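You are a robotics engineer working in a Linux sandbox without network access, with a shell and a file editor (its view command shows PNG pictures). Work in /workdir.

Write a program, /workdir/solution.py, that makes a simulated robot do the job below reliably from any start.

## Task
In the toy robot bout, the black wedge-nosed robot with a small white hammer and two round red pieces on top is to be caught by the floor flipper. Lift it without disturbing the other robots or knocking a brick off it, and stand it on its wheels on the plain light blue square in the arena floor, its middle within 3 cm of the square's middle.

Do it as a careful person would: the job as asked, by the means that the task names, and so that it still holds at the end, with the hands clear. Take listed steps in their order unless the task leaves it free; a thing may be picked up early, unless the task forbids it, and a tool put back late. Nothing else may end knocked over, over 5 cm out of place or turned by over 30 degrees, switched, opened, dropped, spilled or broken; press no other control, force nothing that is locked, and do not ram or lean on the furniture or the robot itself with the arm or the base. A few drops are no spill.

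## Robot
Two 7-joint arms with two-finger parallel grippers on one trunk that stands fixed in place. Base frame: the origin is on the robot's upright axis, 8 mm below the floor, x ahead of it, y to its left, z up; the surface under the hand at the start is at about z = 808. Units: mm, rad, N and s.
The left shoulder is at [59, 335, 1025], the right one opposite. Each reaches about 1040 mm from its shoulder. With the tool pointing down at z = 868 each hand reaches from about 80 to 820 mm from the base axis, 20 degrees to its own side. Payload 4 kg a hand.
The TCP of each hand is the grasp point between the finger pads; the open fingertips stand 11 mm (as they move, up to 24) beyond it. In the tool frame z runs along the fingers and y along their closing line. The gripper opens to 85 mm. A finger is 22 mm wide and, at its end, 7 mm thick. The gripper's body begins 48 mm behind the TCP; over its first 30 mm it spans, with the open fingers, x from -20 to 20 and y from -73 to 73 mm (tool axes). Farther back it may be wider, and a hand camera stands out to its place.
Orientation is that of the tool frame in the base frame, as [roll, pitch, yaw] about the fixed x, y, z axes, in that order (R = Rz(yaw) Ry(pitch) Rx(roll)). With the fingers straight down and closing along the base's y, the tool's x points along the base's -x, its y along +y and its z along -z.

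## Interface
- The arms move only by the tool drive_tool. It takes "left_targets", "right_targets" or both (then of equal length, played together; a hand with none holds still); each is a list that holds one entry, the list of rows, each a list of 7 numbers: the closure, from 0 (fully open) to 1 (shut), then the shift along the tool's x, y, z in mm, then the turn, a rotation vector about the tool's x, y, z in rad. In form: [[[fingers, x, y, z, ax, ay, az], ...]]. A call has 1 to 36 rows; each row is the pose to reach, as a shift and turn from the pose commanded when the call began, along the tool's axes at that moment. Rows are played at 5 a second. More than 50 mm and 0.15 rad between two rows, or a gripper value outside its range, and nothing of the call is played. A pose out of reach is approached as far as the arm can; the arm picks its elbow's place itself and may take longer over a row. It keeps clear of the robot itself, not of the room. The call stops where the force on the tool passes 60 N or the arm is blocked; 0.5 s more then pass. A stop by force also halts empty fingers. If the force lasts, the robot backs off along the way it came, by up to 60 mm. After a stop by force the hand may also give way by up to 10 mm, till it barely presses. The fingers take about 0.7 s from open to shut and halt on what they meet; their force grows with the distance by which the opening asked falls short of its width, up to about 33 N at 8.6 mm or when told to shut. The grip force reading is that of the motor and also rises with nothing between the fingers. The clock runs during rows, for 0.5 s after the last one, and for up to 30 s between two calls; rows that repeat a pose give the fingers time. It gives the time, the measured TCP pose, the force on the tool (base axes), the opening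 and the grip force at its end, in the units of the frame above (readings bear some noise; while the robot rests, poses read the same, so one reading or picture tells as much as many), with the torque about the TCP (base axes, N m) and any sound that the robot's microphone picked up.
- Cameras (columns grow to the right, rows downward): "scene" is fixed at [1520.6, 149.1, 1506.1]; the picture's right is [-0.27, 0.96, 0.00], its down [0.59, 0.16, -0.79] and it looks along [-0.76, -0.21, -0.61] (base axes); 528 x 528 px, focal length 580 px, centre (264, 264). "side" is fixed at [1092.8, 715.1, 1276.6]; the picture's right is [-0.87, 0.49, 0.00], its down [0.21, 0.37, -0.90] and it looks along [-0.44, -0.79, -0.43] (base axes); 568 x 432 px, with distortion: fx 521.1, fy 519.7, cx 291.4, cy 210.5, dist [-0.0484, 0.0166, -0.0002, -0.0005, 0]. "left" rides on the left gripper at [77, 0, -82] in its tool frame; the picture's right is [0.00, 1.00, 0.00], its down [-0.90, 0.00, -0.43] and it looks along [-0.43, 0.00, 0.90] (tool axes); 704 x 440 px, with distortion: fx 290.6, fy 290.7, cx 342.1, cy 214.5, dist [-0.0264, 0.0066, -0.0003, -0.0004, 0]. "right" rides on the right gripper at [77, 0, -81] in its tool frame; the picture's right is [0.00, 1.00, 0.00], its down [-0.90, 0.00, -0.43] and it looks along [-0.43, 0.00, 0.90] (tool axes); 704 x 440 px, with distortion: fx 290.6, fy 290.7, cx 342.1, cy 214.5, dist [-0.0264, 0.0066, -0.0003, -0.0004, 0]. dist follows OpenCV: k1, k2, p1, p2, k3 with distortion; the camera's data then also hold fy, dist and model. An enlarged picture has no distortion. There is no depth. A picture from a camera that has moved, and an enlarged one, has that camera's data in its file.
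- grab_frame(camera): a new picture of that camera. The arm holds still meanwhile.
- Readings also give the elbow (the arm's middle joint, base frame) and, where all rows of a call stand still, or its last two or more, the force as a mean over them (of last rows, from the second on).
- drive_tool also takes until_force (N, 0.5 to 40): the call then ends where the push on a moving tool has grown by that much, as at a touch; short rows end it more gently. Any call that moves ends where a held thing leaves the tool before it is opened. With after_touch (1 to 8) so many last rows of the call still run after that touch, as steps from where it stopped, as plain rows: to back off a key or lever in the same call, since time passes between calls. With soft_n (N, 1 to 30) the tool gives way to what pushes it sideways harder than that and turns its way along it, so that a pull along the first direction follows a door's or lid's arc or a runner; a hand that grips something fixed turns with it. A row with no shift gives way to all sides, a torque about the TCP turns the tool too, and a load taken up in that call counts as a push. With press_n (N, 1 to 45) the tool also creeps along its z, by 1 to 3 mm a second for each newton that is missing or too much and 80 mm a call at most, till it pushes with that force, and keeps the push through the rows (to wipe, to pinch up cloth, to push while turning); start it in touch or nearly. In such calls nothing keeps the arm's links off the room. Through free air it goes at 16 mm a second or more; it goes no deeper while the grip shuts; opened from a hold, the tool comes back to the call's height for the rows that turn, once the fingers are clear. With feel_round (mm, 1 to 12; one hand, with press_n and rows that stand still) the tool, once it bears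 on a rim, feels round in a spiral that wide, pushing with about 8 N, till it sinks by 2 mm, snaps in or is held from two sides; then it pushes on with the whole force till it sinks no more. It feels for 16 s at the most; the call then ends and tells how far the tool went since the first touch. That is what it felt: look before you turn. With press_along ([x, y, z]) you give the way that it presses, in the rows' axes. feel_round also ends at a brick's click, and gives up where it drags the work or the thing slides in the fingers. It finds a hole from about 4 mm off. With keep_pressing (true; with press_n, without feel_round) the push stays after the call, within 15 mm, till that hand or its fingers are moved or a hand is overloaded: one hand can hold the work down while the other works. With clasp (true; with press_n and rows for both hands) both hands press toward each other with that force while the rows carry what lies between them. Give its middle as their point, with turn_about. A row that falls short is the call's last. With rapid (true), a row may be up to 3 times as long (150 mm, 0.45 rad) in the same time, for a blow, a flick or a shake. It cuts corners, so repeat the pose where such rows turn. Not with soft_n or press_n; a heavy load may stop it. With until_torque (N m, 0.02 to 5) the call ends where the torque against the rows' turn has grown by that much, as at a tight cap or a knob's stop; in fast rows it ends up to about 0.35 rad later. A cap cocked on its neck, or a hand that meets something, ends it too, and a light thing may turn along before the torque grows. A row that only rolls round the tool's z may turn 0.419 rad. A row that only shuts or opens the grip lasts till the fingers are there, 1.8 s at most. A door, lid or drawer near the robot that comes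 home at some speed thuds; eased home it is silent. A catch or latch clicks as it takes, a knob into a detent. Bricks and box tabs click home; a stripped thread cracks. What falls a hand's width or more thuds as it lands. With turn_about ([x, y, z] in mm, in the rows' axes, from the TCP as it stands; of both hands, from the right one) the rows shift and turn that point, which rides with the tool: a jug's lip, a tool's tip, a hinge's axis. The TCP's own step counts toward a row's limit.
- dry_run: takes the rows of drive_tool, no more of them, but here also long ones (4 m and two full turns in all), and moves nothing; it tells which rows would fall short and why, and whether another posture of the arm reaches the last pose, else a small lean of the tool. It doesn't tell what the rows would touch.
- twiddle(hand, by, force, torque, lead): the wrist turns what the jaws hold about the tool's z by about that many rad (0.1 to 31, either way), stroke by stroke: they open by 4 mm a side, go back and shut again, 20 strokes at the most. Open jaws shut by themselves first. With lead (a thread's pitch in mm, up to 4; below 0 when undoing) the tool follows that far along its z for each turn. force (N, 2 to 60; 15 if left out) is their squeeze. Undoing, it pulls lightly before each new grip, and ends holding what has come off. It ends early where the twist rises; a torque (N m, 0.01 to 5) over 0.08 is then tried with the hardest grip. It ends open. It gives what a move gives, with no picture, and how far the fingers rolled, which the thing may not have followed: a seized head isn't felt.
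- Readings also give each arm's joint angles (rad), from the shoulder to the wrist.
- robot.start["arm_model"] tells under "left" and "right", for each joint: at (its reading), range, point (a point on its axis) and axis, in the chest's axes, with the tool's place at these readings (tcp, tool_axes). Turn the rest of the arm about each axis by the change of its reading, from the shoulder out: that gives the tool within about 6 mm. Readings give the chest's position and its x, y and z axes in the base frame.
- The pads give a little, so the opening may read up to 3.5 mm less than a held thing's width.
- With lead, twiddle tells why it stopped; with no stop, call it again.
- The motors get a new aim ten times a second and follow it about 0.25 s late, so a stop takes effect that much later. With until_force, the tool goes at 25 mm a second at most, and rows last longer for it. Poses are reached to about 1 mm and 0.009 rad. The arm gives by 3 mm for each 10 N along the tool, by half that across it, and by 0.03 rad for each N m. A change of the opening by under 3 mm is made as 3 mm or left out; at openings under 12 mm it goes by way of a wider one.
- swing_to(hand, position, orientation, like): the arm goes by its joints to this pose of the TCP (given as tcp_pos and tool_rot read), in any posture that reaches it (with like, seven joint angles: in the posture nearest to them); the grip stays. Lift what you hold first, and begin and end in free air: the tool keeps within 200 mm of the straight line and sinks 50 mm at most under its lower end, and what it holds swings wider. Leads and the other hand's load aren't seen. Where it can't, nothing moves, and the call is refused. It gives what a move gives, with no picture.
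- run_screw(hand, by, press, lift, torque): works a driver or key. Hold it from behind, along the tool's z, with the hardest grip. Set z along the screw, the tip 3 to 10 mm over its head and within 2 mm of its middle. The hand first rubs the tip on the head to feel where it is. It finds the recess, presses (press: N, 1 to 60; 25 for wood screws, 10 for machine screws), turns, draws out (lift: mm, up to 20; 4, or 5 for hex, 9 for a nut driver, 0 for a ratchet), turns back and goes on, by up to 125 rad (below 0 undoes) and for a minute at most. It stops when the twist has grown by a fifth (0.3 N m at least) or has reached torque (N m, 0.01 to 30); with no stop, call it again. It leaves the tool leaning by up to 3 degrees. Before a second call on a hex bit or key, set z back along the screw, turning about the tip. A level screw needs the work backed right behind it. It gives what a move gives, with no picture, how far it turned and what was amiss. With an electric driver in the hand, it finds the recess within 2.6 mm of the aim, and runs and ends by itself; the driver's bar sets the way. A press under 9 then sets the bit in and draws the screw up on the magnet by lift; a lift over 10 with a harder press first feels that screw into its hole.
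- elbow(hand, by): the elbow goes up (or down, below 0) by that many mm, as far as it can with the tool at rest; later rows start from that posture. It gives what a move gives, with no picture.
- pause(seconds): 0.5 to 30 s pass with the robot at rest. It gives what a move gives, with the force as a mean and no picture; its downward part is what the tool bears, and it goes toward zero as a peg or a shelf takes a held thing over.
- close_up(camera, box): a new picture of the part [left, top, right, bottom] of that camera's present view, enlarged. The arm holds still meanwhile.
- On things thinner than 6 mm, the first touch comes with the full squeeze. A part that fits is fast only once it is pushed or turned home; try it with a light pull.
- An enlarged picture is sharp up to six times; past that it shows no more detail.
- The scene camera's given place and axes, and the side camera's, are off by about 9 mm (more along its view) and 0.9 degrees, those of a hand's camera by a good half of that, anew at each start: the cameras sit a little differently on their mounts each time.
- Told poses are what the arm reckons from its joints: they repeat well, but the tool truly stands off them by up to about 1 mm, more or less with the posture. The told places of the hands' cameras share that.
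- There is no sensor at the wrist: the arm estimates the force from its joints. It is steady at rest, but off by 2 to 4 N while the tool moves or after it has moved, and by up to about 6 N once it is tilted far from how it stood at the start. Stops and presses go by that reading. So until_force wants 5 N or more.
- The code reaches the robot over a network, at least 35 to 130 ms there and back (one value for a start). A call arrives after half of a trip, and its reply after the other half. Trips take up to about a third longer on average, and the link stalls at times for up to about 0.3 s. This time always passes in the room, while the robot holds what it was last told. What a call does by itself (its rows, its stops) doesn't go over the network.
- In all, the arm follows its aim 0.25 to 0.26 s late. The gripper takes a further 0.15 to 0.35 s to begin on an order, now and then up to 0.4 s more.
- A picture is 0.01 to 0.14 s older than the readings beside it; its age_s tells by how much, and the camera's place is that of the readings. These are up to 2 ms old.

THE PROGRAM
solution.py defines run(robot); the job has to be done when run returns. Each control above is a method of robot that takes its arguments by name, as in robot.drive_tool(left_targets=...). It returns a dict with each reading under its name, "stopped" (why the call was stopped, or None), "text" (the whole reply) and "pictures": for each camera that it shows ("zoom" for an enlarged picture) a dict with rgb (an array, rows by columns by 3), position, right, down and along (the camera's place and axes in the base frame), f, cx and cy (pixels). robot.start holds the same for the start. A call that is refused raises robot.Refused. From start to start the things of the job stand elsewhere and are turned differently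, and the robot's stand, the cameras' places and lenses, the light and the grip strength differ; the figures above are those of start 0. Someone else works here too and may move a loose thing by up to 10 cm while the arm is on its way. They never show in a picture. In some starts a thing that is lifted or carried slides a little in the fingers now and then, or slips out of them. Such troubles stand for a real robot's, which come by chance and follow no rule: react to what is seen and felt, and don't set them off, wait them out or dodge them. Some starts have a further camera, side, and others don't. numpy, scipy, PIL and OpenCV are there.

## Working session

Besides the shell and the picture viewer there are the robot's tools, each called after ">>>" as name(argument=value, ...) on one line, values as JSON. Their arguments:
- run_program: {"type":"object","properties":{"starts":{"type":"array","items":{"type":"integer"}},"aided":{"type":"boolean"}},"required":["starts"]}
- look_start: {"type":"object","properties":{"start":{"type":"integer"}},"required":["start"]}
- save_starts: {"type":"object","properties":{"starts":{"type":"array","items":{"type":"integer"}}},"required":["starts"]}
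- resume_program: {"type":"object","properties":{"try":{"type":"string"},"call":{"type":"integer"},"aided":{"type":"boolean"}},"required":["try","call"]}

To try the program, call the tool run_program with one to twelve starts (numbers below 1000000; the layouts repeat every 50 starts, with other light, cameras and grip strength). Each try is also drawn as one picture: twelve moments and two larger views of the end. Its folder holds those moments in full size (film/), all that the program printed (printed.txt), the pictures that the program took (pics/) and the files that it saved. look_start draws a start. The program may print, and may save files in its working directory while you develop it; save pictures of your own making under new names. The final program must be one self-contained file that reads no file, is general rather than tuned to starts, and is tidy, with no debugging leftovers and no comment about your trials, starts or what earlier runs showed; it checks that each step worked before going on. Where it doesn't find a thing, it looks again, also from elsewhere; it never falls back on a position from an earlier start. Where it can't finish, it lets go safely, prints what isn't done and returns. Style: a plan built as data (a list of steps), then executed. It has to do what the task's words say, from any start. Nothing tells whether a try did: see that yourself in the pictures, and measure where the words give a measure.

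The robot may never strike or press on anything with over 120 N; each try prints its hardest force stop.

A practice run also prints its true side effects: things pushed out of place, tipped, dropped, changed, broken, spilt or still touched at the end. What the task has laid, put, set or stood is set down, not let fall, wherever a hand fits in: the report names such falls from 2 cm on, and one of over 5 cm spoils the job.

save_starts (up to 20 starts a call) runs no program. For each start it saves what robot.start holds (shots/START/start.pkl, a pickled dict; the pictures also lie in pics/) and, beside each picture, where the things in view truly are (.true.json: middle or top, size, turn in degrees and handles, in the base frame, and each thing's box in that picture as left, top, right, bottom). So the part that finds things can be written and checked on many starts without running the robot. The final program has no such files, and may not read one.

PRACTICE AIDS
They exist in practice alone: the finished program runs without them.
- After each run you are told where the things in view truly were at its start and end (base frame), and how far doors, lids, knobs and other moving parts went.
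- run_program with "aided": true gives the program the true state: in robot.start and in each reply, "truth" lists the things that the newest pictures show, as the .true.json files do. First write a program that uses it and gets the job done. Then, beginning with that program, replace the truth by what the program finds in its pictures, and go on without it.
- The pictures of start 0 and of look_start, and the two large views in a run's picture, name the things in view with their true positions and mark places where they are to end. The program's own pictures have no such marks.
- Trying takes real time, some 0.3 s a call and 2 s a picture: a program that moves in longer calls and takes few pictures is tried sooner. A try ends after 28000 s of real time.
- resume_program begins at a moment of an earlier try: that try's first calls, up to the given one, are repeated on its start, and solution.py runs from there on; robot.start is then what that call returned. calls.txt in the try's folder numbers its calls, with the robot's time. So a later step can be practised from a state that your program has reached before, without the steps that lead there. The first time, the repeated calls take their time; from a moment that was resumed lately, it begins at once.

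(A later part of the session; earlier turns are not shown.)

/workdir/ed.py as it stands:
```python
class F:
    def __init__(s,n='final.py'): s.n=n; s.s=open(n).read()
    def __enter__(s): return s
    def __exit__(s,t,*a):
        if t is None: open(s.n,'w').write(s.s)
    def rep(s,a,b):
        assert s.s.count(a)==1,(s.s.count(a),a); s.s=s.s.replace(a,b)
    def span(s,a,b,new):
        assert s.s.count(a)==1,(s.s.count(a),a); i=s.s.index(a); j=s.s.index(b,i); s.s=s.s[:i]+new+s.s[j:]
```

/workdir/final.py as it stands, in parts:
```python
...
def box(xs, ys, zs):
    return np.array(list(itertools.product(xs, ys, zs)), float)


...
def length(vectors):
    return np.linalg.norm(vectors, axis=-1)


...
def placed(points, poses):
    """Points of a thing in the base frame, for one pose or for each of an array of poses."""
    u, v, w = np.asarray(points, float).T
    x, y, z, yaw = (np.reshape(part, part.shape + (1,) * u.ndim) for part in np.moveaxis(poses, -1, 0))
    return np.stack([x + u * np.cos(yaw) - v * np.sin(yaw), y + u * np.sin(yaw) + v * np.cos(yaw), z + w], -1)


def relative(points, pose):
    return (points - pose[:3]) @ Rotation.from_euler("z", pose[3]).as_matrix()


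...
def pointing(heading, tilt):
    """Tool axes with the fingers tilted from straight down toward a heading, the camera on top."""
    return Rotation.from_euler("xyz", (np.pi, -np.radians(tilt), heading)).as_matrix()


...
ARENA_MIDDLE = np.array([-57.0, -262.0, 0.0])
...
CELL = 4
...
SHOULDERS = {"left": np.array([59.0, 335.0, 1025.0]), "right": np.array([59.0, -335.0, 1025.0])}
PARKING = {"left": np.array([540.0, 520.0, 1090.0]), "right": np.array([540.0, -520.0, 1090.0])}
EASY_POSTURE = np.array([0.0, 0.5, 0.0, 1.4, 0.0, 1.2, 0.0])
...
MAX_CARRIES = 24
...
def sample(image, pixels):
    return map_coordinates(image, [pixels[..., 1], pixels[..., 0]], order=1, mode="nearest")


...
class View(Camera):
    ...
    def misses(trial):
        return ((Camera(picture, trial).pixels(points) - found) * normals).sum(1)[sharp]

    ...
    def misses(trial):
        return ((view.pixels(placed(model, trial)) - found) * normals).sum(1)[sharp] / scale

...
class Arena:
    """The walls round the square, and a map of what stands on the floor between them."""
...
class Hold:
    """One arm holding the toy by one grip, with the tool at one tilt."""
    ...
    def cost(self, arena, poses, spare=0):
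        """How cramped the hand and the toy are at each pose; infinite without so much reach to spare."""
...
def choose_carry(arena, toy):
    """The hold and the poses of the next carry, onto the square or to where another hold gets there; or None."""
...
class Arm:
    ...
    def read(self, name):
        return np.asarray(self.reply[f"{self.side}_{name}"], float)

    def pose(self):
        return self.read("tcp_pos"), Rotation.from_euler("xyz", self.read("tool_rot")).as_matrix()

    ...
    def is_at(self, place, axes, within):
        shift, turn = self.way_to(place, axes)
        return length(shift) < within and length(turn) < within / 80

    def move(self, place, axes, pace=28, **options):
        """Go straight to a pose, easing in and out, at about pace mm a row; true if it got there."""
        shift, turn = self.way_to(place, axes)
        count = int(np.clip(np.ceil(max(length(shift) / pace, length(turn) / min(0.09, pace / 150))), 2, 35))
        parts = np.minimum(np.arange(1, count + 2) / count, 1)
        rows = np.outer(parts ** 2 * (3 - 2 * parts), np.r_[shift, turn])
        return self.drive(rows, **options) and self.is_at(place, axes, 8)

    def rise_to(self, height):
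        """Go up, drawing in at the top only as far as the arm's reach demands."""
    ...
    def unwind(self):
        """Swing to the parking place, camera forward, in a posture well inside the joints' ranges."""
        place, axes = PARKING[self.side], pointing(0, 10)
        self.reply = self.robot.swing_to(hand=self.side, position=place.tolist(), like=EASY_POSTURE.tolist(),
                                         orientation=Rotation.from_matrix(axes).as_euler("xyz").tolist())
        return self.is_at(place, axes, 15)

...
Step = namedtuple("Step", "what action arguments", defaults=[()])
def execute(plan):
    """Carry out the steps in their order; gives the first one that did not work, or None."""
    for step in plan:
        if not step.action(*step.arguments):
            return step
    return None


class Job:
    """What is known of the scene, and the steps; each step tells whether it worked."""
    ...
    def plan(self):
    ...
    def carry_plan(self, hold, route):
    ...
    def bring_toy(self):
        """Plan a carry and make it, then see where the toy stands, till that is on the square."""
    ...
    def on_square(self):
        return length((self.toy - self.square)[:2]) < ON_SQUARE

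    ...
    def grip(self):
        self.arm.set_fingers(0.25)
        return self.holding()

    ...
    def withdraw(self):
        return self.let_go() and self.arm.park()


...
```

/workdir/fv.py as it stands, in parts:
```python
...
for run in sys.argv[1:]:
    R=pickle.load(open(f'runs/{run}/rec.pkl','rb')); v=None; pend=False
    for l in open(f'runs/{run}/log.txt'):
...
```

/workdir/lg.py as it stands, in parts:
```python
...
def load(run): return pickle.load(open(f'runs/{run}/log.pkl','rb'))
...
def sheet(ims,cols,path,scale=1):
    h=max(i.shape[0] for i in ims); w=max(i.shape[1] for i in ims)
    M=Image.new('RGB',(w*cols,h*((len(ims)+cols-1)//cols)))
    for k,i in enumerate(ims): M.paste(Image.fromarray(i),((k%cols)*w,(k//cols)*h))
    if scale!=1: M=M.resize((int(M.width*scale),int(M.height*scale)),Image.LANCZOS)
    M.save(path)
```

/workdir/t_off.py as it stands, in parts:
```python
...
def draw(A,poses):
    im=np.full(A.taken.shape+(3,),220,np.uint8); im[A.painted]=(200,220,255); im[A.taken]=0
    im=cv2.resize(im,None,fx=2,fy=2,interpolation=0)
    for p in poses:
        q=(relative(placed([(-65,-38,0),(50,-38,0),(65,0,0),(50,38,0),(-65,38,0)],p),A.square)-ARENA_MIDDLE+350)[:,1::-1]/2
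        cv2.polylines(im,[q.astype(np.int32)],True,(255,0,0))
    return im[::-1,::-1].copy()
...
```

View /workdir/pics/a.png

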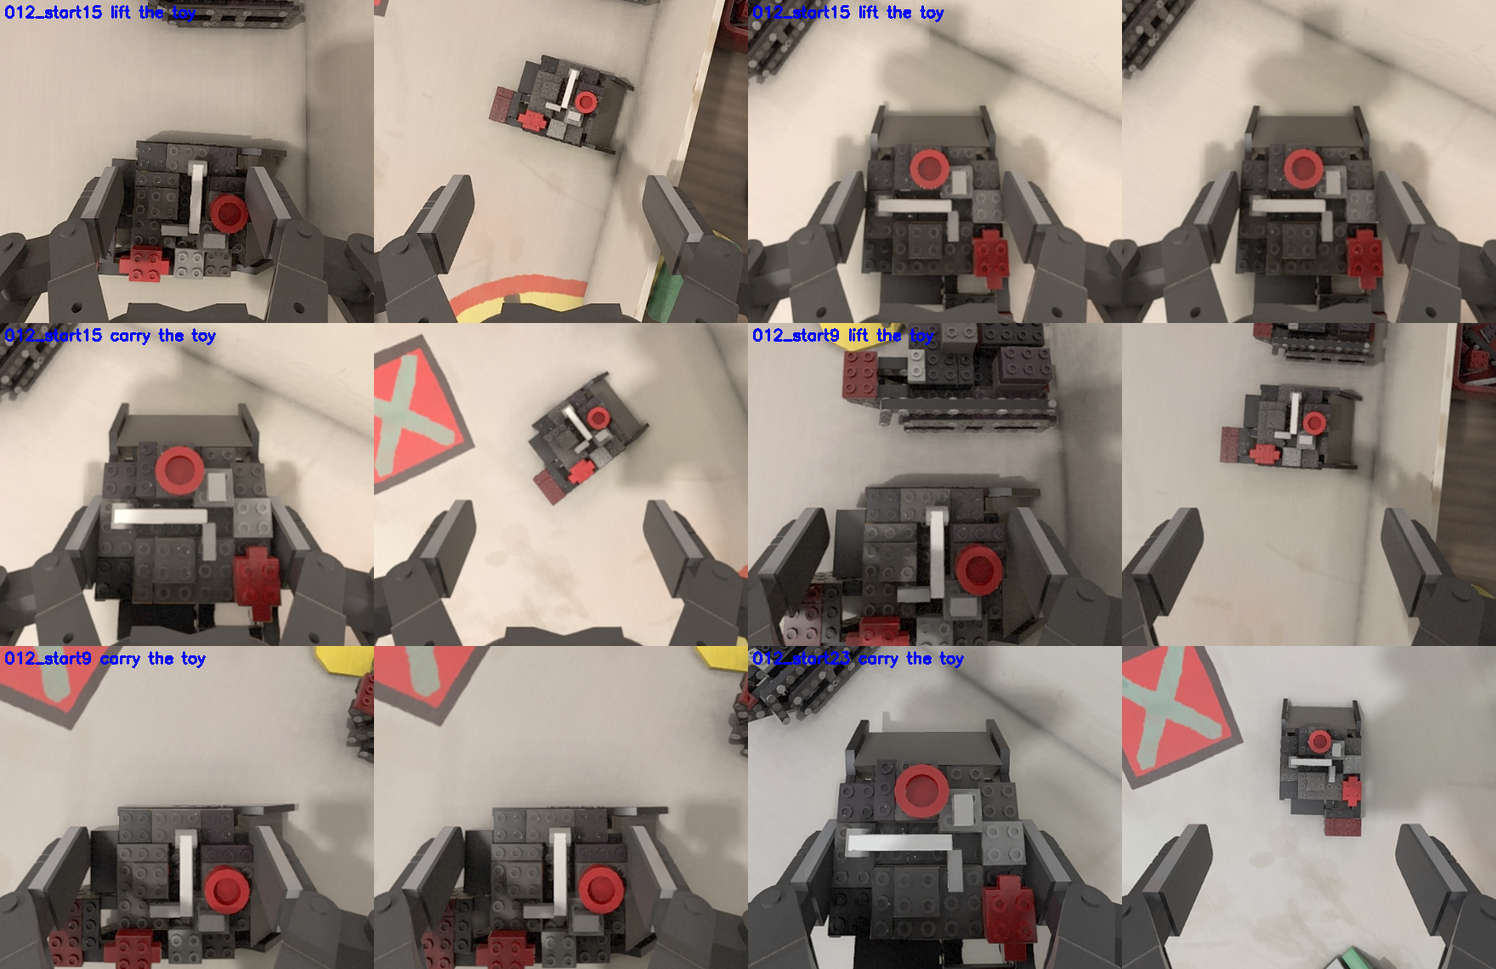

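View /workdir/pics/b.png

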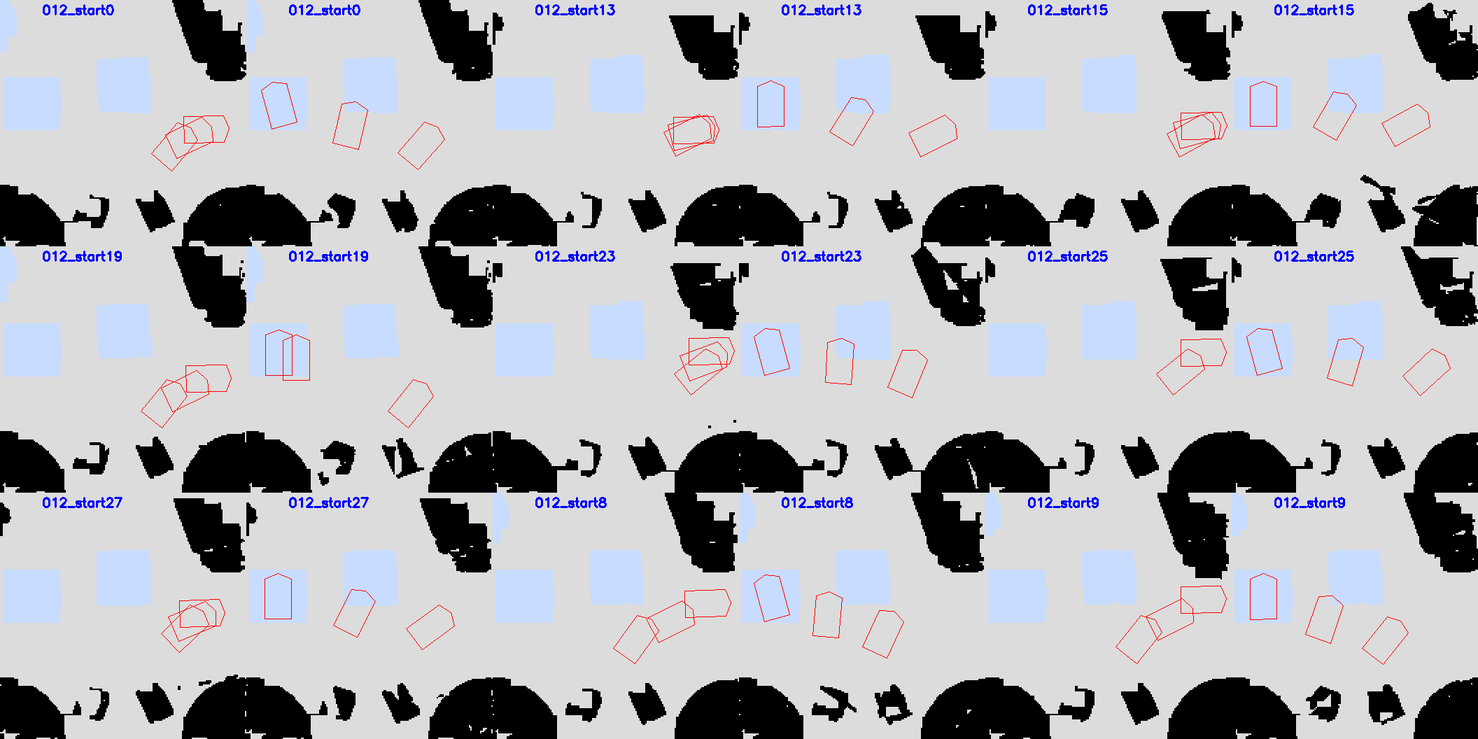

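```bash
cd /workdir && cp final.py v012.py && python - <<'E'
from ed import F
with F() as f:
    f.span("# A grip puts","ON_SQUARE = ",'''# A grip puts the pads' lower corner at a point of the toy, which moves to the toy's left by drift for each
# degree of tilt over EASY_TILT, so that the finger clears the tail. The hand comes in along a heading and
# is rolled by lean (degrees, in the toy's frame). Risk weighs the distance that the toy is carried so: the
# grips across its sides are deep, those along it shallow.
Grip = namedtuple("Grip", "heading lean point drift tilts width hover lift risk")
PAD_CORNER = np.array([-6.0, 0.0, 9.1])
TILTS = (20, 25, 30, 35, 40, 45)
EASY_TILT = 28
GRIPS = [Grip(0, 0, (-6, 0, 10), 0, TILTS, width=76, hover=48, lift=38, risk=1.0),
         Grip(180, 0, (-4, 0, 10), 0, TILTS, width=76, hover=48, lift=38, risk=1.5),
         Grip(90, 3, (-8.8, 9, 29), 0.33, TILTS + (48, 51, 54), width=79, hover=32, lift=16, risk=3.0),
         Grip(-90, 3, (-8.8, 12, 29), 0, TILTS, width=79, hover=32, lift=16, risk=4.0)]

''')
    f.rep("        self.tcp = grip.point - self.axes @ PAD_CORNER\n","        self.tcp = grip.point - self.axes @ PAD_CORNER + (0, grip.drift * max(tilt - EASY_TILT, 0), 0)\n")
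    f.rep("def choose_carry(arena, toy):","HOLDS = [Hold(side, grip, tilt) for side in SHOULDERS for grip in GRIPS for tilt in grip.tilts]\n\n\ndef choose_carry(arena, toy, setbacks):")
    f.rep("    holds = [Hold(side, grip, tilt) for side in SHOULDERS for grip in GRIPS for tilt in grip.tilts]\n","")
    f.rep("2 * abs(hold.tilt - 28)","2 * abs(hold.tilt - EASY_TILT)")
    i=f.s.index("def choose_carry"); j=f.s.index("class Arm")
    f.s=f.s[:i]+f.s[i:j].replace("holds","HOLDS")+f.s[j:]
    f.rep("at_ends = np.array([hold.cost(arena, toy[None]) + cost + onward for hold, cost in zip(HOLDS, at_end)])",
          "at_ends = np.array([hold.cost(arena, toy[None]) + 60 * setbacks[hold] ** 2 + cost + onward\n                        for hold, cost in zip(HOLDS, at_end)])")
    f.rep("from collections import namedtuple","from collections import Counter, namedtuple")
    f.rep('''        pose = least_squares(misses, pose, loss="cauchy", f_scale=reach / 4, x_scale=[1, 1, 1, 0.02]).x
''','''        pose = least_squares(lambda trial: np.r_[misses(trial), (trial - pose) / (20, 20, 20, 0.4)], pose,
                             loss="cauchy", f_scale=reach / 4, x_scale=[1, 1, 1, 0.02]).x
''')
    f.span("    def unwind(self):","    def look_at",'''    def unwind(self):
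        """Swing to the parking place, camera forward, if possible in a posture well inside the joints' ranges."""
        place, axes = PARKING[self.side], pointing(0, PARKING_TILT)
        aim = dict(hand=self.side, position=place.tolist(), orientation=[np.pi, -np.radians(PARKING_TILT).item(), 0.0])
        for posture in ({"like": EASY_POSTURE}, {}):
            try:
                self.reply = self.robot.swing_to(**aim, **posture)
                return self.is_at(place, axes, 15)
            except self.robot.Refused:
                self.move(place, self.pose()[1])
        return self.move(place, axes)

    def park(self):
        self.move(PARKING[self.side], pointing(0, PARKING_TILT))
        return self.rise_to(PARKING[self.side][2]) and self.unwind()

''')
    f.rep("EASY_POSTURE = np.array([0.0, 0.5, 0.0, 1.4, 0.0, 1.2, 0.0])","PARKING_TILT = 10\nEASY_POSTURE = [0.0, 0.5, 0.0, 1.4, 0.0, 1.2, 0.0]")
    f.rep('''        self.move(*min(options, key=lambda option: option[0])[1:])
''','''        _, place, axes = min(options, key=lambda option: option[0])
        if not self.move(place, axes) and not self.is_at(place, axes, 25) and self.park():
            self.move(place, axes)
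''')
    f.span("    def bring_toy","    def on_square",'''    def bring_toy(self):
        """Plan a carry, make it and see where the toy stands, till it has been set down on the square."""
        setbacks = Counter()
        for _ in range(MAX_CARRIES):
            carry = choose_carry(self.arena, self.toy, setbacks)
            if carry is None:
                print("No hand can take the toy from where it stands.")
                break
            failed = execute(self.carry_plan(*carry))
            if failed:
                print(f"Could not {failed.what}: letting go and looking again.")
                setbacks[self.hold] += failed.action not in (self.lift, self.carry)
            stuck = execute([Step("let go", self.let_go), Step("see the toy whole and on its wheels", self.find_toy)])
            if stuck:
                print(f"Could not {stuck.what}.")
                return False
            if self.on_square() and not failed:
                break
        return self.on_square()

''')
    f.rep("def carry(self, pose, pace=12):","def carry(self, pose, pace=8):")
    f.span("def run(robot):",'''not be clear: {refusal}")''','''def run(robot):
    job = Job(robot)
    try:
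        failed = execute(job.plan())
        trouble = failed and f"could not {failed.what}"
    except Exception as error:
        trouble = repr(error)
    if not trouble:
        print(f"The wedge robot stands {length((job.toy - job.square)[:2]):.0f} mm from the square's middle.")
        return
    print(f"The job is not done: {trouble}.")
    try:
        job.withdraw()
    except robot.Refused as refusal:
        print(f"The hands may ''')
E
cat > t_plan.py <<'E'
import sys; from lg import *; from final import *; from t_off import draw
rng=np.random.default_rng(int(sys.argv[1])); ims=[]; C=Counter()
for run in ('012_start0','012_start8','012_start9','012_start13','012_start19','012_start23'):
    R=pickle.load(open(f'runs/{run}/rec.pkl','rb')); r=[r for r in R if r[0]=='plan'][0]
    A=Arena(r[1]); A.taken,A.painted=r[2:4]; A.room=CELL*distance_transform_edt(~A.taken)-2
    n=0
    while n<20:
        a=rng.uniform(0,7); d=rng.uniform(30,100); toy=r[4]+(d*np.cos(a),d*np.sin(a),0,rng.uniform(-1,1)*float(sys.argv[2]))
        loc=relative(placed(box((-65,0,65),(-38,38),[0]),toy),A.square)-ARENA_MIDDLE
        if abs(loc).max()>347 or sample(A.room,(loc[:,1::-1]+350)/4).min()<8: continue
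        n+=1; P=[toy]; H=[]
        for k in range(4):
            c=choose_carry(A,P[-1],Counter())
            if c is None: H.append(None); break
            P+=c[1]; H.append((c[0].side[0],c[0].grip.heading))
            if length((P[-1]-A.square)[:2])<20: break
        C[tuple(H)]+=1
        if None in H or len(H)>2: ims.append(draw(A,P)); cv2.putText(ims[-1],run[4:]+str(toy[:2].round()),(60,20),0,.6,(0,0,255),2)
print(C)
if ims: sheet(ims[:12],6,'pics/a.png',0.7)
E
python t_plan.py 0 0.5
cat > stats.py <<'E'
import sys,glob,re,numpy as np
for f in sorted(glob.glob(f'runs/{sys.argv[1]}*/log.txt')):
    S={};cur=None;T=open(f).read()
    for l in T.split('\n'):
        if l.startswith('STEP'): st=l.split()[1]
        if l.startswith('    view'): cur=[]; S.setdefault(st,[]).append(cur)
        if 'fit_' in l: cur.append(float(re.findall(r'([\d.]+)\)+$',l)[0]))
    print(f[9:-8],' '.join(f'{k}:{min(max(c) for c in v if c):.2f}' for k,v in S.items() if any(v)),'|',' '.join(a[0]+b+'/'+c for a,b,c in re.findall(r"\('(\w+)', (-?\d+), (\d+)",T)))
E
python stats.py 012
```

```text
Counter({(('r', 90), ('l', 0)): 100, (('l', 90), ('l', 0)): 9, (None,): 7, (('l', 0),): 3, (('r', 180), ('l', 180)): 1})
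start0 find:0.89 calibrate:0.96 measure:0.90 look:0.91 line:0.82 lower:0.80 see:0.90 lift:0.79 carry:0.78 set:0.87 let:0.87 | r90/30 r90/30 l0/45
start13 find:0.94 calibrate:0.96 measure:0.89 look:0.96 line:0.82 lower:0.85 lift:0.88 carry:0.82 see:0.95 | r90/35 l0/35
start15 find:0.86 calibrate:0.96 measure:0.90 look:0.89 line:0.80 lower:0.75 lift:0.48 see:0.90 carry:0.75 let:0.88 | r90/30 r90/30 l0/40 l0/40 r90/40 l0/40
start19 find:0.92 calibrate:0.96 measure:0.91 look:0.95 line:0.80 lower:0.81 lift:0.89 carry:0.87 see:0.94 | r90/30 l0/45
start23 find:0.87 calibrate:0.99 measure:0.91 look:0.88 line:0.79 lower:0.83 lift:0.78 carry:0.81 see:0.90 | r90/51 l0/40 l0/30
start25 find:0.86 calibrate:0.97 measure:0.91 look:0.87 line:0.78 lower:0.73 lift:0.76 carry:0.73 see:0.93 let:0.87 set:0.81 | r90/48 l0/40 l0/40
start27 find:0.89 calibrate:0.96 measure:0.91 look:0.91 line:0.80 lower:0.82 lift:0.86 carry:0.83 see:0.93 | r90/35 l0/40 l0/45
start8 find:0.90 calibrate:0.96 measure:0.90 look:0.88 line:0.79 lower:0.73 see:0.88 lift:0.80 carry:0.78 | r90/45 r90/45 l0/40 l0/45
start9 find:0.88 calibrate:0.96 measure:0.90 look:0.88 line:0.75 lower:0.77 see:0.87 lift:0.77 carry:0.63 let:0.72 | r90/35 r90/35 r90/30 l0/45
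```

```bash
cd /workdir && cat mk.sh && cat devtail.py && cat t_plan.py && sed -n 1,400p final.py
```

```text
cd /workdir && cat final.py devtail.py > solution.py && python -m py_compile solution.py


# ---- dev recorder (not part of the final program)
import pickle as _pk, time as _tm, traceback as _tb
_run = run
_LOG = open('log.txt', 'w'); _REC = []
np.set_printoptions(precision=2, suppress=True, linewidth=200)
def _say(*a): print(*a, file=_LOG, flush=True)
class _Proxy:
    def __init__(s, r): s._r = r; s.start = r.start; s.Refused = r.Refused; s.n = 0
    def __getattr__(s, name):
        f = getattr(s._r, name)
        def g(**k):
            r = f(**k); s.n += 1
            if name in ('drive_tool', 'swing_to'):
                h = k.get('hand') or ('left' if 'left_targets' in k else 'right')
                _say('   #%d' % s.n, name[:2], h, 't', r['t'], 'tcp', r[h+'_tcp_pos'], 'F', r[h+'_contact_force'], 'w', r[h+'_gripper_width'], r[h+'_gripper_force'], 'q', np.round(r[h+'_joint angles'],1), 'STOP ' + r['stopped'] if r['stopped'] else '', [l for l in r['text'].split('\n') if 'sound' in l or 'heard' in l] or '')
            return r
        return g
def _wrap(name):
    f = globals()[name]
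    def g(*a):
        t = _tm.process_time(); r = f(*a); t = round(_tm.process_time() - t, 1)
        if name == 'choose_carry':
            _REC.append(('plan', a[0].square, a[0].taken.copy(), a[0].painted.copy(), a[1], r and (r[0].side, tuple(r[0].grip), r[0].tilt, r[1])))
            _say('  PLAN', t, a[1], r and (r[0].side, r[0].grip.heading, r[0].tilt, r[1]))
        else: _say('   ', name, t, r)
        return r
    globals()[name] = g
for _n in ('fit_mount', 'fit_pose', 'spot_square', 'choose_carry'): _wrap(_n)
_vi = View.__init__
def _vinit(s, picture, mount=(0,)*6, gripper=(), *a, **k):
    _REC.append(('view', picture, mount, gripper)); _say('    view', len(_REC) - 1); _vi(s, picture, mount, gripper, *a, **k)
View.__init__ = _vinit
def execute(plan):
    for step in plan:
        _say('STEP', step.what)
        if not step.action(*step.arguments):
            _say('FAILED', step.what); return step
def run(robot):
    try: _run(_Proxy(robot))
    except Exception: _say(_tb.format_exc()); raise
    finally: _pk.dump(_REC, open('rec.pkl', 'wb'))
import sys; from lg import *; from final import *; from t_off import draw
rng=np.random.default_rng(int(sys.argv[1])); ims=[]; C=Counter()
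for run in ('012_start0','012_start8','012_start9','012_start13','012_start19','012_start23'):
    R=pickle.load(open(f'runs/{run}/rec.pkl','rb')); r=[r for r in R if r[0]=='plan'][0]
    A=Arena(r[1]); A.taken,A.painted=r[2:4]; A.room=CELL*distance_transform_edt(~A.taken)-2
    n=0
    while n<20:
        a=rng.uniform(0,7); d=rng.uniform(30,100); toy=r[4]+(d*np.cos(a),d*np.sin(a),0,rng.uniform(-1,1)*float(sys.argv[2]))
        loc=relative(placed(box((-65,0,65),(-38,38),[0]),toy),A.square)-ARENA_MIDDLE
        if abs(loc).max()>347 or sample(A.room,(loc[:,1::-1]+350)/4).min()<8: continue
        n+=1; P=[toy]; H=[]
        for k in range(4):
            c=choose_carry(A,P[-1],Counter())
            if c is None: H.append(None); break
            P+=c[1]; H.append((c[0].side[0],c[0].grip.heading))
            if length((P[-1]-A.square)[:2])<20: break
        C[tuple(H)]+=1
        if None in H or len(H)>2: ims.append(draw(A,P)); cv2.putText(ims[-1],run[4:]+str(toy[:2].round()),(60,20),0,.6,(0,0,255),2)
print(C)
if ims: sheet(ims[:12],6,'pics/a.png',0.7)
"""Stand the black wedge toy robot on the light blue floor flipper of the arena.

The square and the toy are measured with the hand cameras, by fitting their outlines. Where no one
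arm reaches both, the toy is set down on free floor between them and taken on by the other arm.
Lengths are in mm. A pose is (x, y, height of the ground under the thing, yaw) in the base frame.
"""
import itertools
from collections import Counter, namedtuple

import cv2
import numpy as np
from scipy.ndimage import binary_closing, binary_opening, distance_transform_edt, map_coordinates
from scipy.optimize import least_squares
from scipy.spatial.transform import Rotation


# ------------------------------------------------------------------------------------- geometry

def box(xs, ys, zs):
    return np.array(list(itertools.product(xs, ys, zs)), float)


def prism(profile, ys):
    return np.array([(x, y, z) for x, z in profile for y in ys], float)


def disc(x, y, radius, zs):
    return np.array([(x + radius * np.cos(a), y + radius * np.sin(a), z)
                     for a in np.arange(24) * np.pi / 12 for z in zs])


def length(vectors):
    return np.linalg.norm(vectors, axis=-1)


def across(vectors):
    """Unit normals of directions in a picture."""
    return vectors[..., ::-1] * (1, -1) / (length(vectors)[..., None] + 1e-9)


def wrap(angle):
    return (angle + np.pi) % (2 * np.pi) - np.pi


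def placed(points, poses):
    """Points of a thing in the base frame, for one pose or for each of an array of poses."""
    u, v, w = np.asarray(points, float).T
    x, y, z, yaw = (np.reshape(part, part.shape + (1,) * u.ndim) for part in np.moveaxis(poses, -1, 0))
    return np.stack([x + u * np.cos(yaw) - v * np.sin(yaw), y + u * np.sin(yaw) + v * np.cos(yaw), z + w], -1)


def relative(points, pose):
    return (points - pose[:3]) @ Rotation.from_euler("z", pose[3]).as_matrix()


def raised(pose, height):
    return pose + (0, 0, height, 0)


def apart(a, b):
    """How far the toy's ends travel over the floor from one pose to the other."""
    return np.hypot(length((a - b)[..., :2]), 65 * wrap((a - b)[..., 3]))


def pointing(heading, tilt):
    """Tool axes with the fingers tilted from straight down toward a heading, the camera on top."""
    return Rotation.from_euler("xyz", (np.pi, -np.radians(tilt), heading)).as_matrix()


# --------------------------------------------------------------------------------------- models

# The toy: x toward its nose, y to its left, z above the ground.
PRONG = [(30, 4), (30, 24), (39, 24), (64, 5), (64, 2)]
TOY_BODY = [box((-65.8, -41.5), (-36.6, -4.2), (29, 33.5)),
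            prism([(-64, 24), (-64, 31), (-30, 31), (-30, 3)], (-36.6, -5)),
            box((-47.4, -30), (-4.2, 26.1), (18, 31.8)),
            box((-33.5, 22), (-36.5, 36.2), (6, 30.8)),
            box((-35.4, 26), (-38.3, 38.1), (4.6, 19.4)),
            prism([(22, 4), (22, 28), (31, 28), (56.5, 5), (56.5, 3)], (-33, 33)),
            prism(PRONG, (33, 37)), prism(PRONG, (-36.4, -32.4))]
RING = disc(16.2, 2.4, 9.8, (37.3, 44.5))
BRICK = box((-33.2, -16.5), (-34.8, -18.5), (34, 40))
TOY_RED = [RING, BRICK, box((-38.2, -12.3), (-30.9, -23.5), (35, 40))]
TOY_RIM = box((-58, -29, 0, 29, 58), (-30, 0, 30), [10])

# The arena, from the square's middle: x away from the robot, y to its left.
SQUARE_SIZE = np.array([113.0, 122.0])
SQUARE = box(*np.outer(SQUARE_SIZE, (-0.5, 0.5)), [0])
ARENA_MIDDLE = np.array([-57.0, -262.0, 0.0])
ARENA_HALF = 350
WALL_HEIGHT = 112
RIVAL_HEIGHT = 65
TABLE_HEIGHT = 804
CELL = 4

# The robot. For clearances a hand is a set of balls (x, y, z, radius) in the tool frame.
SHOULDERS = {"left": np.array([59.0, 335.0, 1025.0]), "right": np.array([59.0, -335.0, 1025.0])}
PARKING = {"left": np.array([540.0, 520.0, 1090.0]), "right": np.array([540.0, -520.0, 1090.0])}
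PARKING_TILT = 10
EASY_POSTURE = [0.0, 0.5, 0.0, 1.4, 0.0, 1.2, 0.0]
WRIST_TO_TCP = 309.5
WRIST_REACH = 724
WRIST_NEAREST = 440
HAND_BALLS = np.array([(0, side * y, z, radius) for side in (-1, 1) for y, z, radius in ((44, 0, 12), (55, -42, 18))]
                      + [(0, 0, -z, 42) for z in (85, 130, 180, 240, 300)] + [(77, 0, -90, 35)], float)
HAND_CAMERA = np.array([77.0, 0.0, -82.0])
LINE_OF_SIGHT = np.array([-0.34, 0.0, 0.94])
LOOK_HEIGHT = 150
TRAVEL_RISE = 125
TOUCH_FORCE = 7

# A grip puts the pads' lower corner at a point of the toy, which moves to the toy's left by drift for each
# degree of tilt over EASY_TILT, so that the finger clears the tail. The hand comes in along a heading and
# is rolled by lean (degrees, in the toy's frame). Risk weighs the distance that the toy is carried so: the
# grips across its sides are deep, those along it shallow.
Grip = namedtuple("Grip", "heading lean point drift tilts width hover lift risk")
PAD_CORNER = np.array([-6.0, 0.0, 9.1])
TILTS = (20, 25, 30, 35, 40, 45)
EASY_TILT = 28
GRIPS = [Grip(0, 0, (-6, 0, 10), 0, TILTS, width=76, hover=48, lift=38, risk=1.0),
         Grip(180, 0, (-4, 0, 10), 0, TILTS, width=76, hover=48, lift=38, risk=1.5),
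         Grip(90, 3, (-8.8, 9, 29), 0.33, TILTS + (48, 51, 54), width=79, hover=32, lift=16, risk=3.0),
         Grip(-90, 3, (-8.8, 12, 29), 0, TILTS, width=79, hover=32, lift=16, risk=4.0)]

ON_SQUARE = 22
MAX_CARRIES = 24


def gripper_solids(width):
    """Convex solids, in the tool frame, round the parts of the gripper that its camera sees."""
    half = width / 2
    tip = np.sqrt(57.5 ** 2 - (half - 5.5) ** 2) - 33
    knuckle = box((-19, 19), (half, half + 34), (tip - 51, tip - 46))
    finger = [box((-12, 12), (half - 1, half + 9), (tip - 39, tip + 1)),
              np.vstack([knuckle, box((-12, 12), (half, half + 18), [tip - 12])]),
              np.vstack([knuckle, box((-20, 20), (22, 70), [-75])])]
    return finger + [part * (1, -1, 1) for part in finger] + [box((-20, 20), (-40, 40), (-75, -58))]


def pad_outline(width):
    """Both ends of short pieces of the open pads' outline as the camera sees it, in the tool frame."""
    def corner(x, angles):
        return [(x + 5 * np.cos(a), width / 2, 6 + 5 * np.sin(a)) for a in angles]
    line = (corner(6, np.linspace(0.65, np.pi / 2, 4)) + [(x, width / 2, 11) for x in np.linspace(5, -5, 12)]
            + corner(-6, np.linspace(np.pi / 2, np.pi, 6)) + [(-11, width / 2, z) for z in np.linspace(5, -22, 23)])
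    line = np.array([np.add(line[0], (0, y, 0)) for y in range(6, 0, -1)] + line)
    left, right = line * (1, -1, 1), line[::-1]
    return np.vstack([left[:-1], right[:-1]]), np.vstack([left[1:], right[1:]])


# --------------------------------------------------------------------------------------- vision

def sample(image, pixels):
    return map_coordinates(image, [pixels[..., 1], pixels[..., 0]], order=1, mode="nearest")


def blur(image, sigma):
    return cv2.GaussianBlur(image, (0, 0), sigma)


def grow(mask, size):
    return cv2.dilate(mask.astype(np.float32), np.ones((size, size)))


class Camera:
    """The camera of a picture; mount is its shift and turn from the told place, in its own axes."""

    def __init__(self, picture, mount=(0,) * 6):
        told = Rotation.from_matrix(np.column_stack([picture[axis] for axis in ("right", "down", "along")]))
        self.place = picture["position"] + told.apply(mount[:3])
        self.axes = (told * Rotation.from_rotvec(mount[3:])).as_matrix()
        self.size = np.array(picture["rgb"].shape[1::-1])
        self.focal = np.array([picture["f"], picture.get("fy", picture["f"])])
        self.centre = np.array([picture["cx"], picture["cy"]]) - 0.5
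        self.dist = picture.get("dist", (0,) * 5)

    def distort(self, ideal):
        k1, k2, p1, p2, k3 = self.dist
        x, y = ideal[..., 0], ideal[..., 1]
        r2 = np.minimum(x * x + y * y, 4.0)
        gain = 1 + r2 * (k1 + r2 * (k2 + r2 * k3))
        return np.stack([x * gain + 2 * p1 * x * y + p2 * (r2 + 2 * x * x),
                         y * gain + 2 * p2 * x * y + p1 * (r2 + 2 * y * y)], -1)

    def pixels(self, points):
        local = (points - self.place) @ self.axes
        return self.distort(local[..., :2] / np.maximum(local[..., 2:], 5.0)) * self.focal + self.centre

    def pixels_per_mm(self, point):
        return self.focal[0] / max((point - self.place) @ self.axes[:, 2], 5.0)

    def on_level(self, pixels, z):
        """Where the rays through these pixels meet the level plane at height z."""
        ideal = seen = (pixels - self.centre) / self.focal
        for _ in range(6):
            ideal = ideal + seen - self.distort(ideal)
        rays = ideal @ self.axes[:, :2].T + self.axes[:, 2]
        return self.place + rays * (z - self.place[2]) / np.minimum(rays[..., 2:], -1e-3)

    def holds(self, pixels):
        return np.all((pixels >= 3) & (pixels < self.size - 3), -1)

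    def frame(self, points, margin):
        """The part of the picture that holds these points, as left, top, right, bottom."""
        pixels = np.clip(self.pixels(points), 0, self.size)
        return np.clip([pixels.min(0) - margin, pixels.max(0) + margin], 0, self.size).astype(int).ravel().tolist()


class View(Camera):
    """A picture as brightness, redness, blueness and tint, measured against its pale background."""

    def __init__(self, picture, mount=(0,) * 6, gripper=()):
        super().__init__(picture, mount)
        rgb = blur(np.asarray(picture["rgb"], np.float32), 0.7)
        grey = rgb.mean(2)
        rgb /= np.median(rgb[grey >= np.median(grey)], 0) + 1
        self.light = rgb.mean(2)
        self.red = (rgb[..., 0] - rgb[..., 1:].max(2)) / (rgb[..., 0] + 0.25)
        self.blue = (rgb[..., 2] - rgb[..., 0]) / (rgb[..., 2] + 0.25)
        self.tint = np.ptp(rgb, axis=2) / (rgb.max(2) + 0.25)
        self.hidden = grow(self.cover(gripper), 7)

    def cover(self, solids):
        mask = np.zeros(self.size[::-1], np.float32)
        for solid in solids:
            cv2.fillConvexPoly(mask, cv2.convexHull(np.round(self.pixels(solid)).astype(np.int32)), 1)
        return mask

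    def outline(self, solids):
        """Points on the visible silhouette of a group of convex solids, and their outward normals."""
        points, normals = [], []
        for solid in solids:
            at = self.pixels(solid)
            hull = cv2.convexHull(at.astype(np.float32), returnPoints=False).ravel()
            for i, j in zip(hull, np.roll(hull, -1)):
                count = min(int(length(at[j] - at[i]) / 4 + 0.7), 200)
                normal = across(at[j] - at[i])
                points += [solid[i] + (solid[j] - solid[i]) * (k + 0.5) / count for k in range(count)]
                normals += [normal * np.sign(normal @ (at[i] - at.mean(0)))] * count
        points, normals = np.reshape(points, (-1, 3)), np.reshape(normals, (-1, 2))
        at = self.pixels(points)
        keep = self.holds(at) & (sample(self.cover(solids), at + 2 * normals) + sample(self.hidden, at) < 0.5)
        return points[keep], normals[keep]


def rising_edges(image, pixels, normals, reach):
    """Along each normal, the pixel where the image rises most steeply, and whether that is an edge."""
    steps = np.arange(-reach, reach + 0.01, 0.2)
    lines = pixels[:, None] + steps[:, None] * normals[:, None]
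    slope = sample(image, lines + 0.7 * normals[:, None]) - sample(image, lines - 0.7 * normals[:, None])
    best = slope.argmax(1)
    return pixels + steps[best, None] * normals, (slope.max(1) > 0.03) & (best > 0) & (best < len(steps) - 1)


def fit_mount(picture, tails, heads):
    """A hand camera's mount, from the outline of the pads; and the share of that outline which fits."""
    camera = Camera(picture)
    points = (tails + heads) / 2
    normals = across(camera.pixels(heads) - camera.pixels(tails))
    light = np.log(np.asarray(picture["rgb"], np.float32).mean(2) + 60)
    rough, fine = blur(light, 2.5), blur(light, 0.9)

    def contrast(shifts):
        at = camera.pixels(points - (shifts @ camera.axes.T)[:, None])
        return np.clip(sample(rough, at + 3 * normals) - sample(rough, at - 3 * normals), -0.1, 0.45).mean(1)

    def misses(trial):
        return ((Camera(picture, trial).pixels(points) - found) * normals).sum(1)[sharp]

    span = np.arange(-18.0, 18.5)
    shifts = box(span, span, 1.5 * span)
    mount = np.r_[shifts[np.concatenate([contrast(part) for part in np.array_split(shifts, 16)]).argmax()], 0, 0, 0]
    for reach in (7, 4, 3):
        found, sharp = rising_edges(fine, Camera(picture, mount).pixels(points), normals, reach)
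        mount = least_squares(lambda trial: np.r_[misses(trial), trial[:3] / 20, trial[3:] / 0.015], mount,
                              loss="cauchy", f_scale=0.5, x_scale=[1, 1, 1, 0.01, 0.01, 0.01]).x
    return mount, np.sum(np.abs(misses(mount)) < 1) / len(points)


def fit_pose(view, groups, pose, reaches=(8, 5, 2.5, 1.5)):
    """Refine a pose till each group of solids is outlined by a rise of its image; and the share that fits."""
    def misses(trial):
        return ((view.pixels(placed(model, trial)) - found) * normals).sum(1)[sharp] / scale

    for reach in reaches:
        scale = view.pixels_per_mm(pose[:3])
        edges = []
        for solids, image in groups:
            points, normals = view.outline([placed(solid, pose) for solid in solids])
            edges.append((points, normals, *rising_edges(image, view.pixels(points), normals, max(2.5, reach * scale))))
        points, normals, found, sharp = (np.concatenate(part) for part in zip(*edges))
        if sharp.sum() < 25:
            return pose, 0.0
        model = relative(points, pose)
        pose = least_squares(lambda trial: np.r_[misses(trial), (trial - pose) / (20, 20, 20, 0.4)], pose,
                             loss="cauchy", f_scale=reach / 4, x_scale=[1, 1, 1, 0.02]).x
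    return pose, np.sum(np.abs(misses(pose)) < 1.2) / len(points)


def spot_square(view, floor):
    """Rough pose of the light blue patch that has the square's size and shape, or None."""
    found = []
    for level in (0.25, 0.16):
        mask = ((view.blue > level) & (view.light > 0.4)).astype(np.uint8)
        for contour in cv2.findContours(mask, cv2.RETR_EXTERNAL, cv2.CHAIN_APPROX_NONE)[0]:
            rim = view.on_level(contour[:, 0], floor)[:, :2].astype(np.float32)
            middle, size, angle = cv2.minAreaRect(rim)
            misfit = np.abs(np.sort(size) / SQUARE_SIZE - 1).max()
            if misfit < 0.22 and cv2.contourArea(rim) > 0.85 * np.prod(size):
                found.append((misfit, (*middle, floor, np.radians((angle + 45) % 90 - 45))))
    return np.array(min(found)[1]) if found else None


def likeness(view, pose):
    """How well the colours at a pose match the black body, two red pieces and white hammer, from 0 to 1."""
    def at(image, points):
        return sample(image, view.pixels(placed(points, pose)))
    black = np.vstack([box((-42, -27, -14), (0, 10, 22), [33]), box((38, 48), (-24, -8, 8, 24), [16]),
                       box((-28, 14), [30], [31])])
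    hammer = at(view.light, box((-3, -1, 1, 3), (-2, 6, 14, 22), [44])).reshape(4, 4).max(0)
    return (np.mean((at(view.light, black) < 0.55) & (at(view.red, black) < 0.15))
            * np.mean(at(view.red, disc(*RING.mean(0)[:2], 6, [43])) > 0.15)
            * np.mean(at(view.red, box((-29, -21), (-30, -23), [40])) > 0.15)
            * (0.6 + 0.4 * np.mean(hammer > 2 * np.median(at(view.light, black)))))


def spot_toy(view, ground):
    """Rough poses at which a pair of red pieces looks like the toy's top, the likeliest first."""
    spots = []
    for level in (0.17, 0.3):
        _, _, stats, centres = cv2.connectedComponentsWithStats((view.red > level).astype(np.uint8))
        for area, spot in zip(stats[1:, cv2.CC_STAT_AREA], view.on_level(centres[1:], ground + 40)):
            if area > 5 and 60 < area / view.pixels_per_mm(spot) ** 2 < 900:
                spots.append(spot)
    span, middle = RING.mean(0) - BRICK.mean(0), (RING.mean(0) + BRICK.mean(0)) / 2
    found = []
    for ring, brick in itertools.permutations(spots, 2):
        if abs(length(ring - brick) - length(span)) < 12:
            pose = np.array([0, 0, ground, wrap(np.arctan2(*(ring - brick)[1::-1]) - np.arctan2(*span[1::-1]))])
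            pose[:2] = ((ring + brick) / 2 - placed(middle, pose))[:2]
            found.append((likeness(view, pose), tuple(pose)))
    return [np.array(pose) for score, pose in sorted(found, reverse=True)[:3] if score > 0.3]


def fit_toy(view, guesses):
    """The toy's pose, refined from the guess at which its outline fits best, or None."""
    best, best_share = None, 0.55
    for guess, reaches in itertools.product(guesses, ((3, 2, 1.5), (8, 5, 2.5, 1.5))):
        pose, share = fit_pose(view, [(TOY_BODY, view.light), (TOY_RED, -view.red)], guess, reaches)
        if share > best_share:
            best, best_share = pose, share
        if share > 0.78:
            break
    return best


# ------------------------------------------------------------------------------------- planning

class Arena:
    """The walls round the square, and a map of what stands on the floor between them."""

    def __init__(self, square):
        self.square = square
        ticks = np.arange(-ARENA_HALF, ARENA_HALF + 1, CELL)
        self.cells = self.spots(ticks).reshape(len(ticks), len(ticks), 3)
        self.painted = np.all(np.abs(relative(self.cells, square)[..., :2]) < SQUARE_SIZE / 2 + 20, -1)
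        self.taken = np.zeros_like(self.painted)
        self.room = np.full(self.taken.shape, float(ARENA_HALF))

    def spots(self, ticks):
        return placed(box(ticks, ticks, [0]) + ARENA_MIDDLE, self.square)

    def from_above(self, view):
        """For each cell: whether the view shows it, whether it is other than bare floor, and its colour."""
        at = view.pixels(self.cells)
        shown = view.holds(at) & (sample(view.hidden, at) < 0.5)
        light, tint = sample(view.light, at), sample(view.tint, at)
        marked = binary_opening(shown & ((light < 0.3) | (tint > 0.2)), np.ones((2, 2)))
        marked |= binary_closing(marked, np.ones((9, 9)))
        return shown, marked, blur(tint + np.maximum(0.5 - light, 0), 1.2)

    def note_paint(self, first, second):
        """Patches that look the same from two places lie flat in the floor."""
        (shown_a, marked_a, colour_a), (shown_b, marked_b, colour_b) = map(self.from_above, (first, second))
        count, labels = cv2.connectedComponents(grow(marked_a | marked_b, 9).astype(np.uint8))
        for patch in (labels == label for label in range(1, count)):
            both = patch & shown_a & shown_b
            if both.sum() > 0.9 * patch.sum() and np.corrcoef(colour_a[both], colour_b[both])[0, 1] > 0.94:
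                self.painted |= patch

    def note_things(self, view, toy=None):
        shown, marked, _ = self.from_above(view)
        self.taken[shown] = (marked & ~self.painted)[shown]
        if toy is not None:
            behind_toy = sample(view.cover([placed(solid, toy) for solid in TOY_BODY + TOY_RED]), view.pixels(self.cells))
            self.taken &= grow(behind_toy, 7) == 0
        self.room = CELL * distance_transform_edt(~self.taken) - CELL / 2

    def crowding(self, centres, radii):
        """A cost that grows as a set of balls comes near the walls or the things on the floor."""
```

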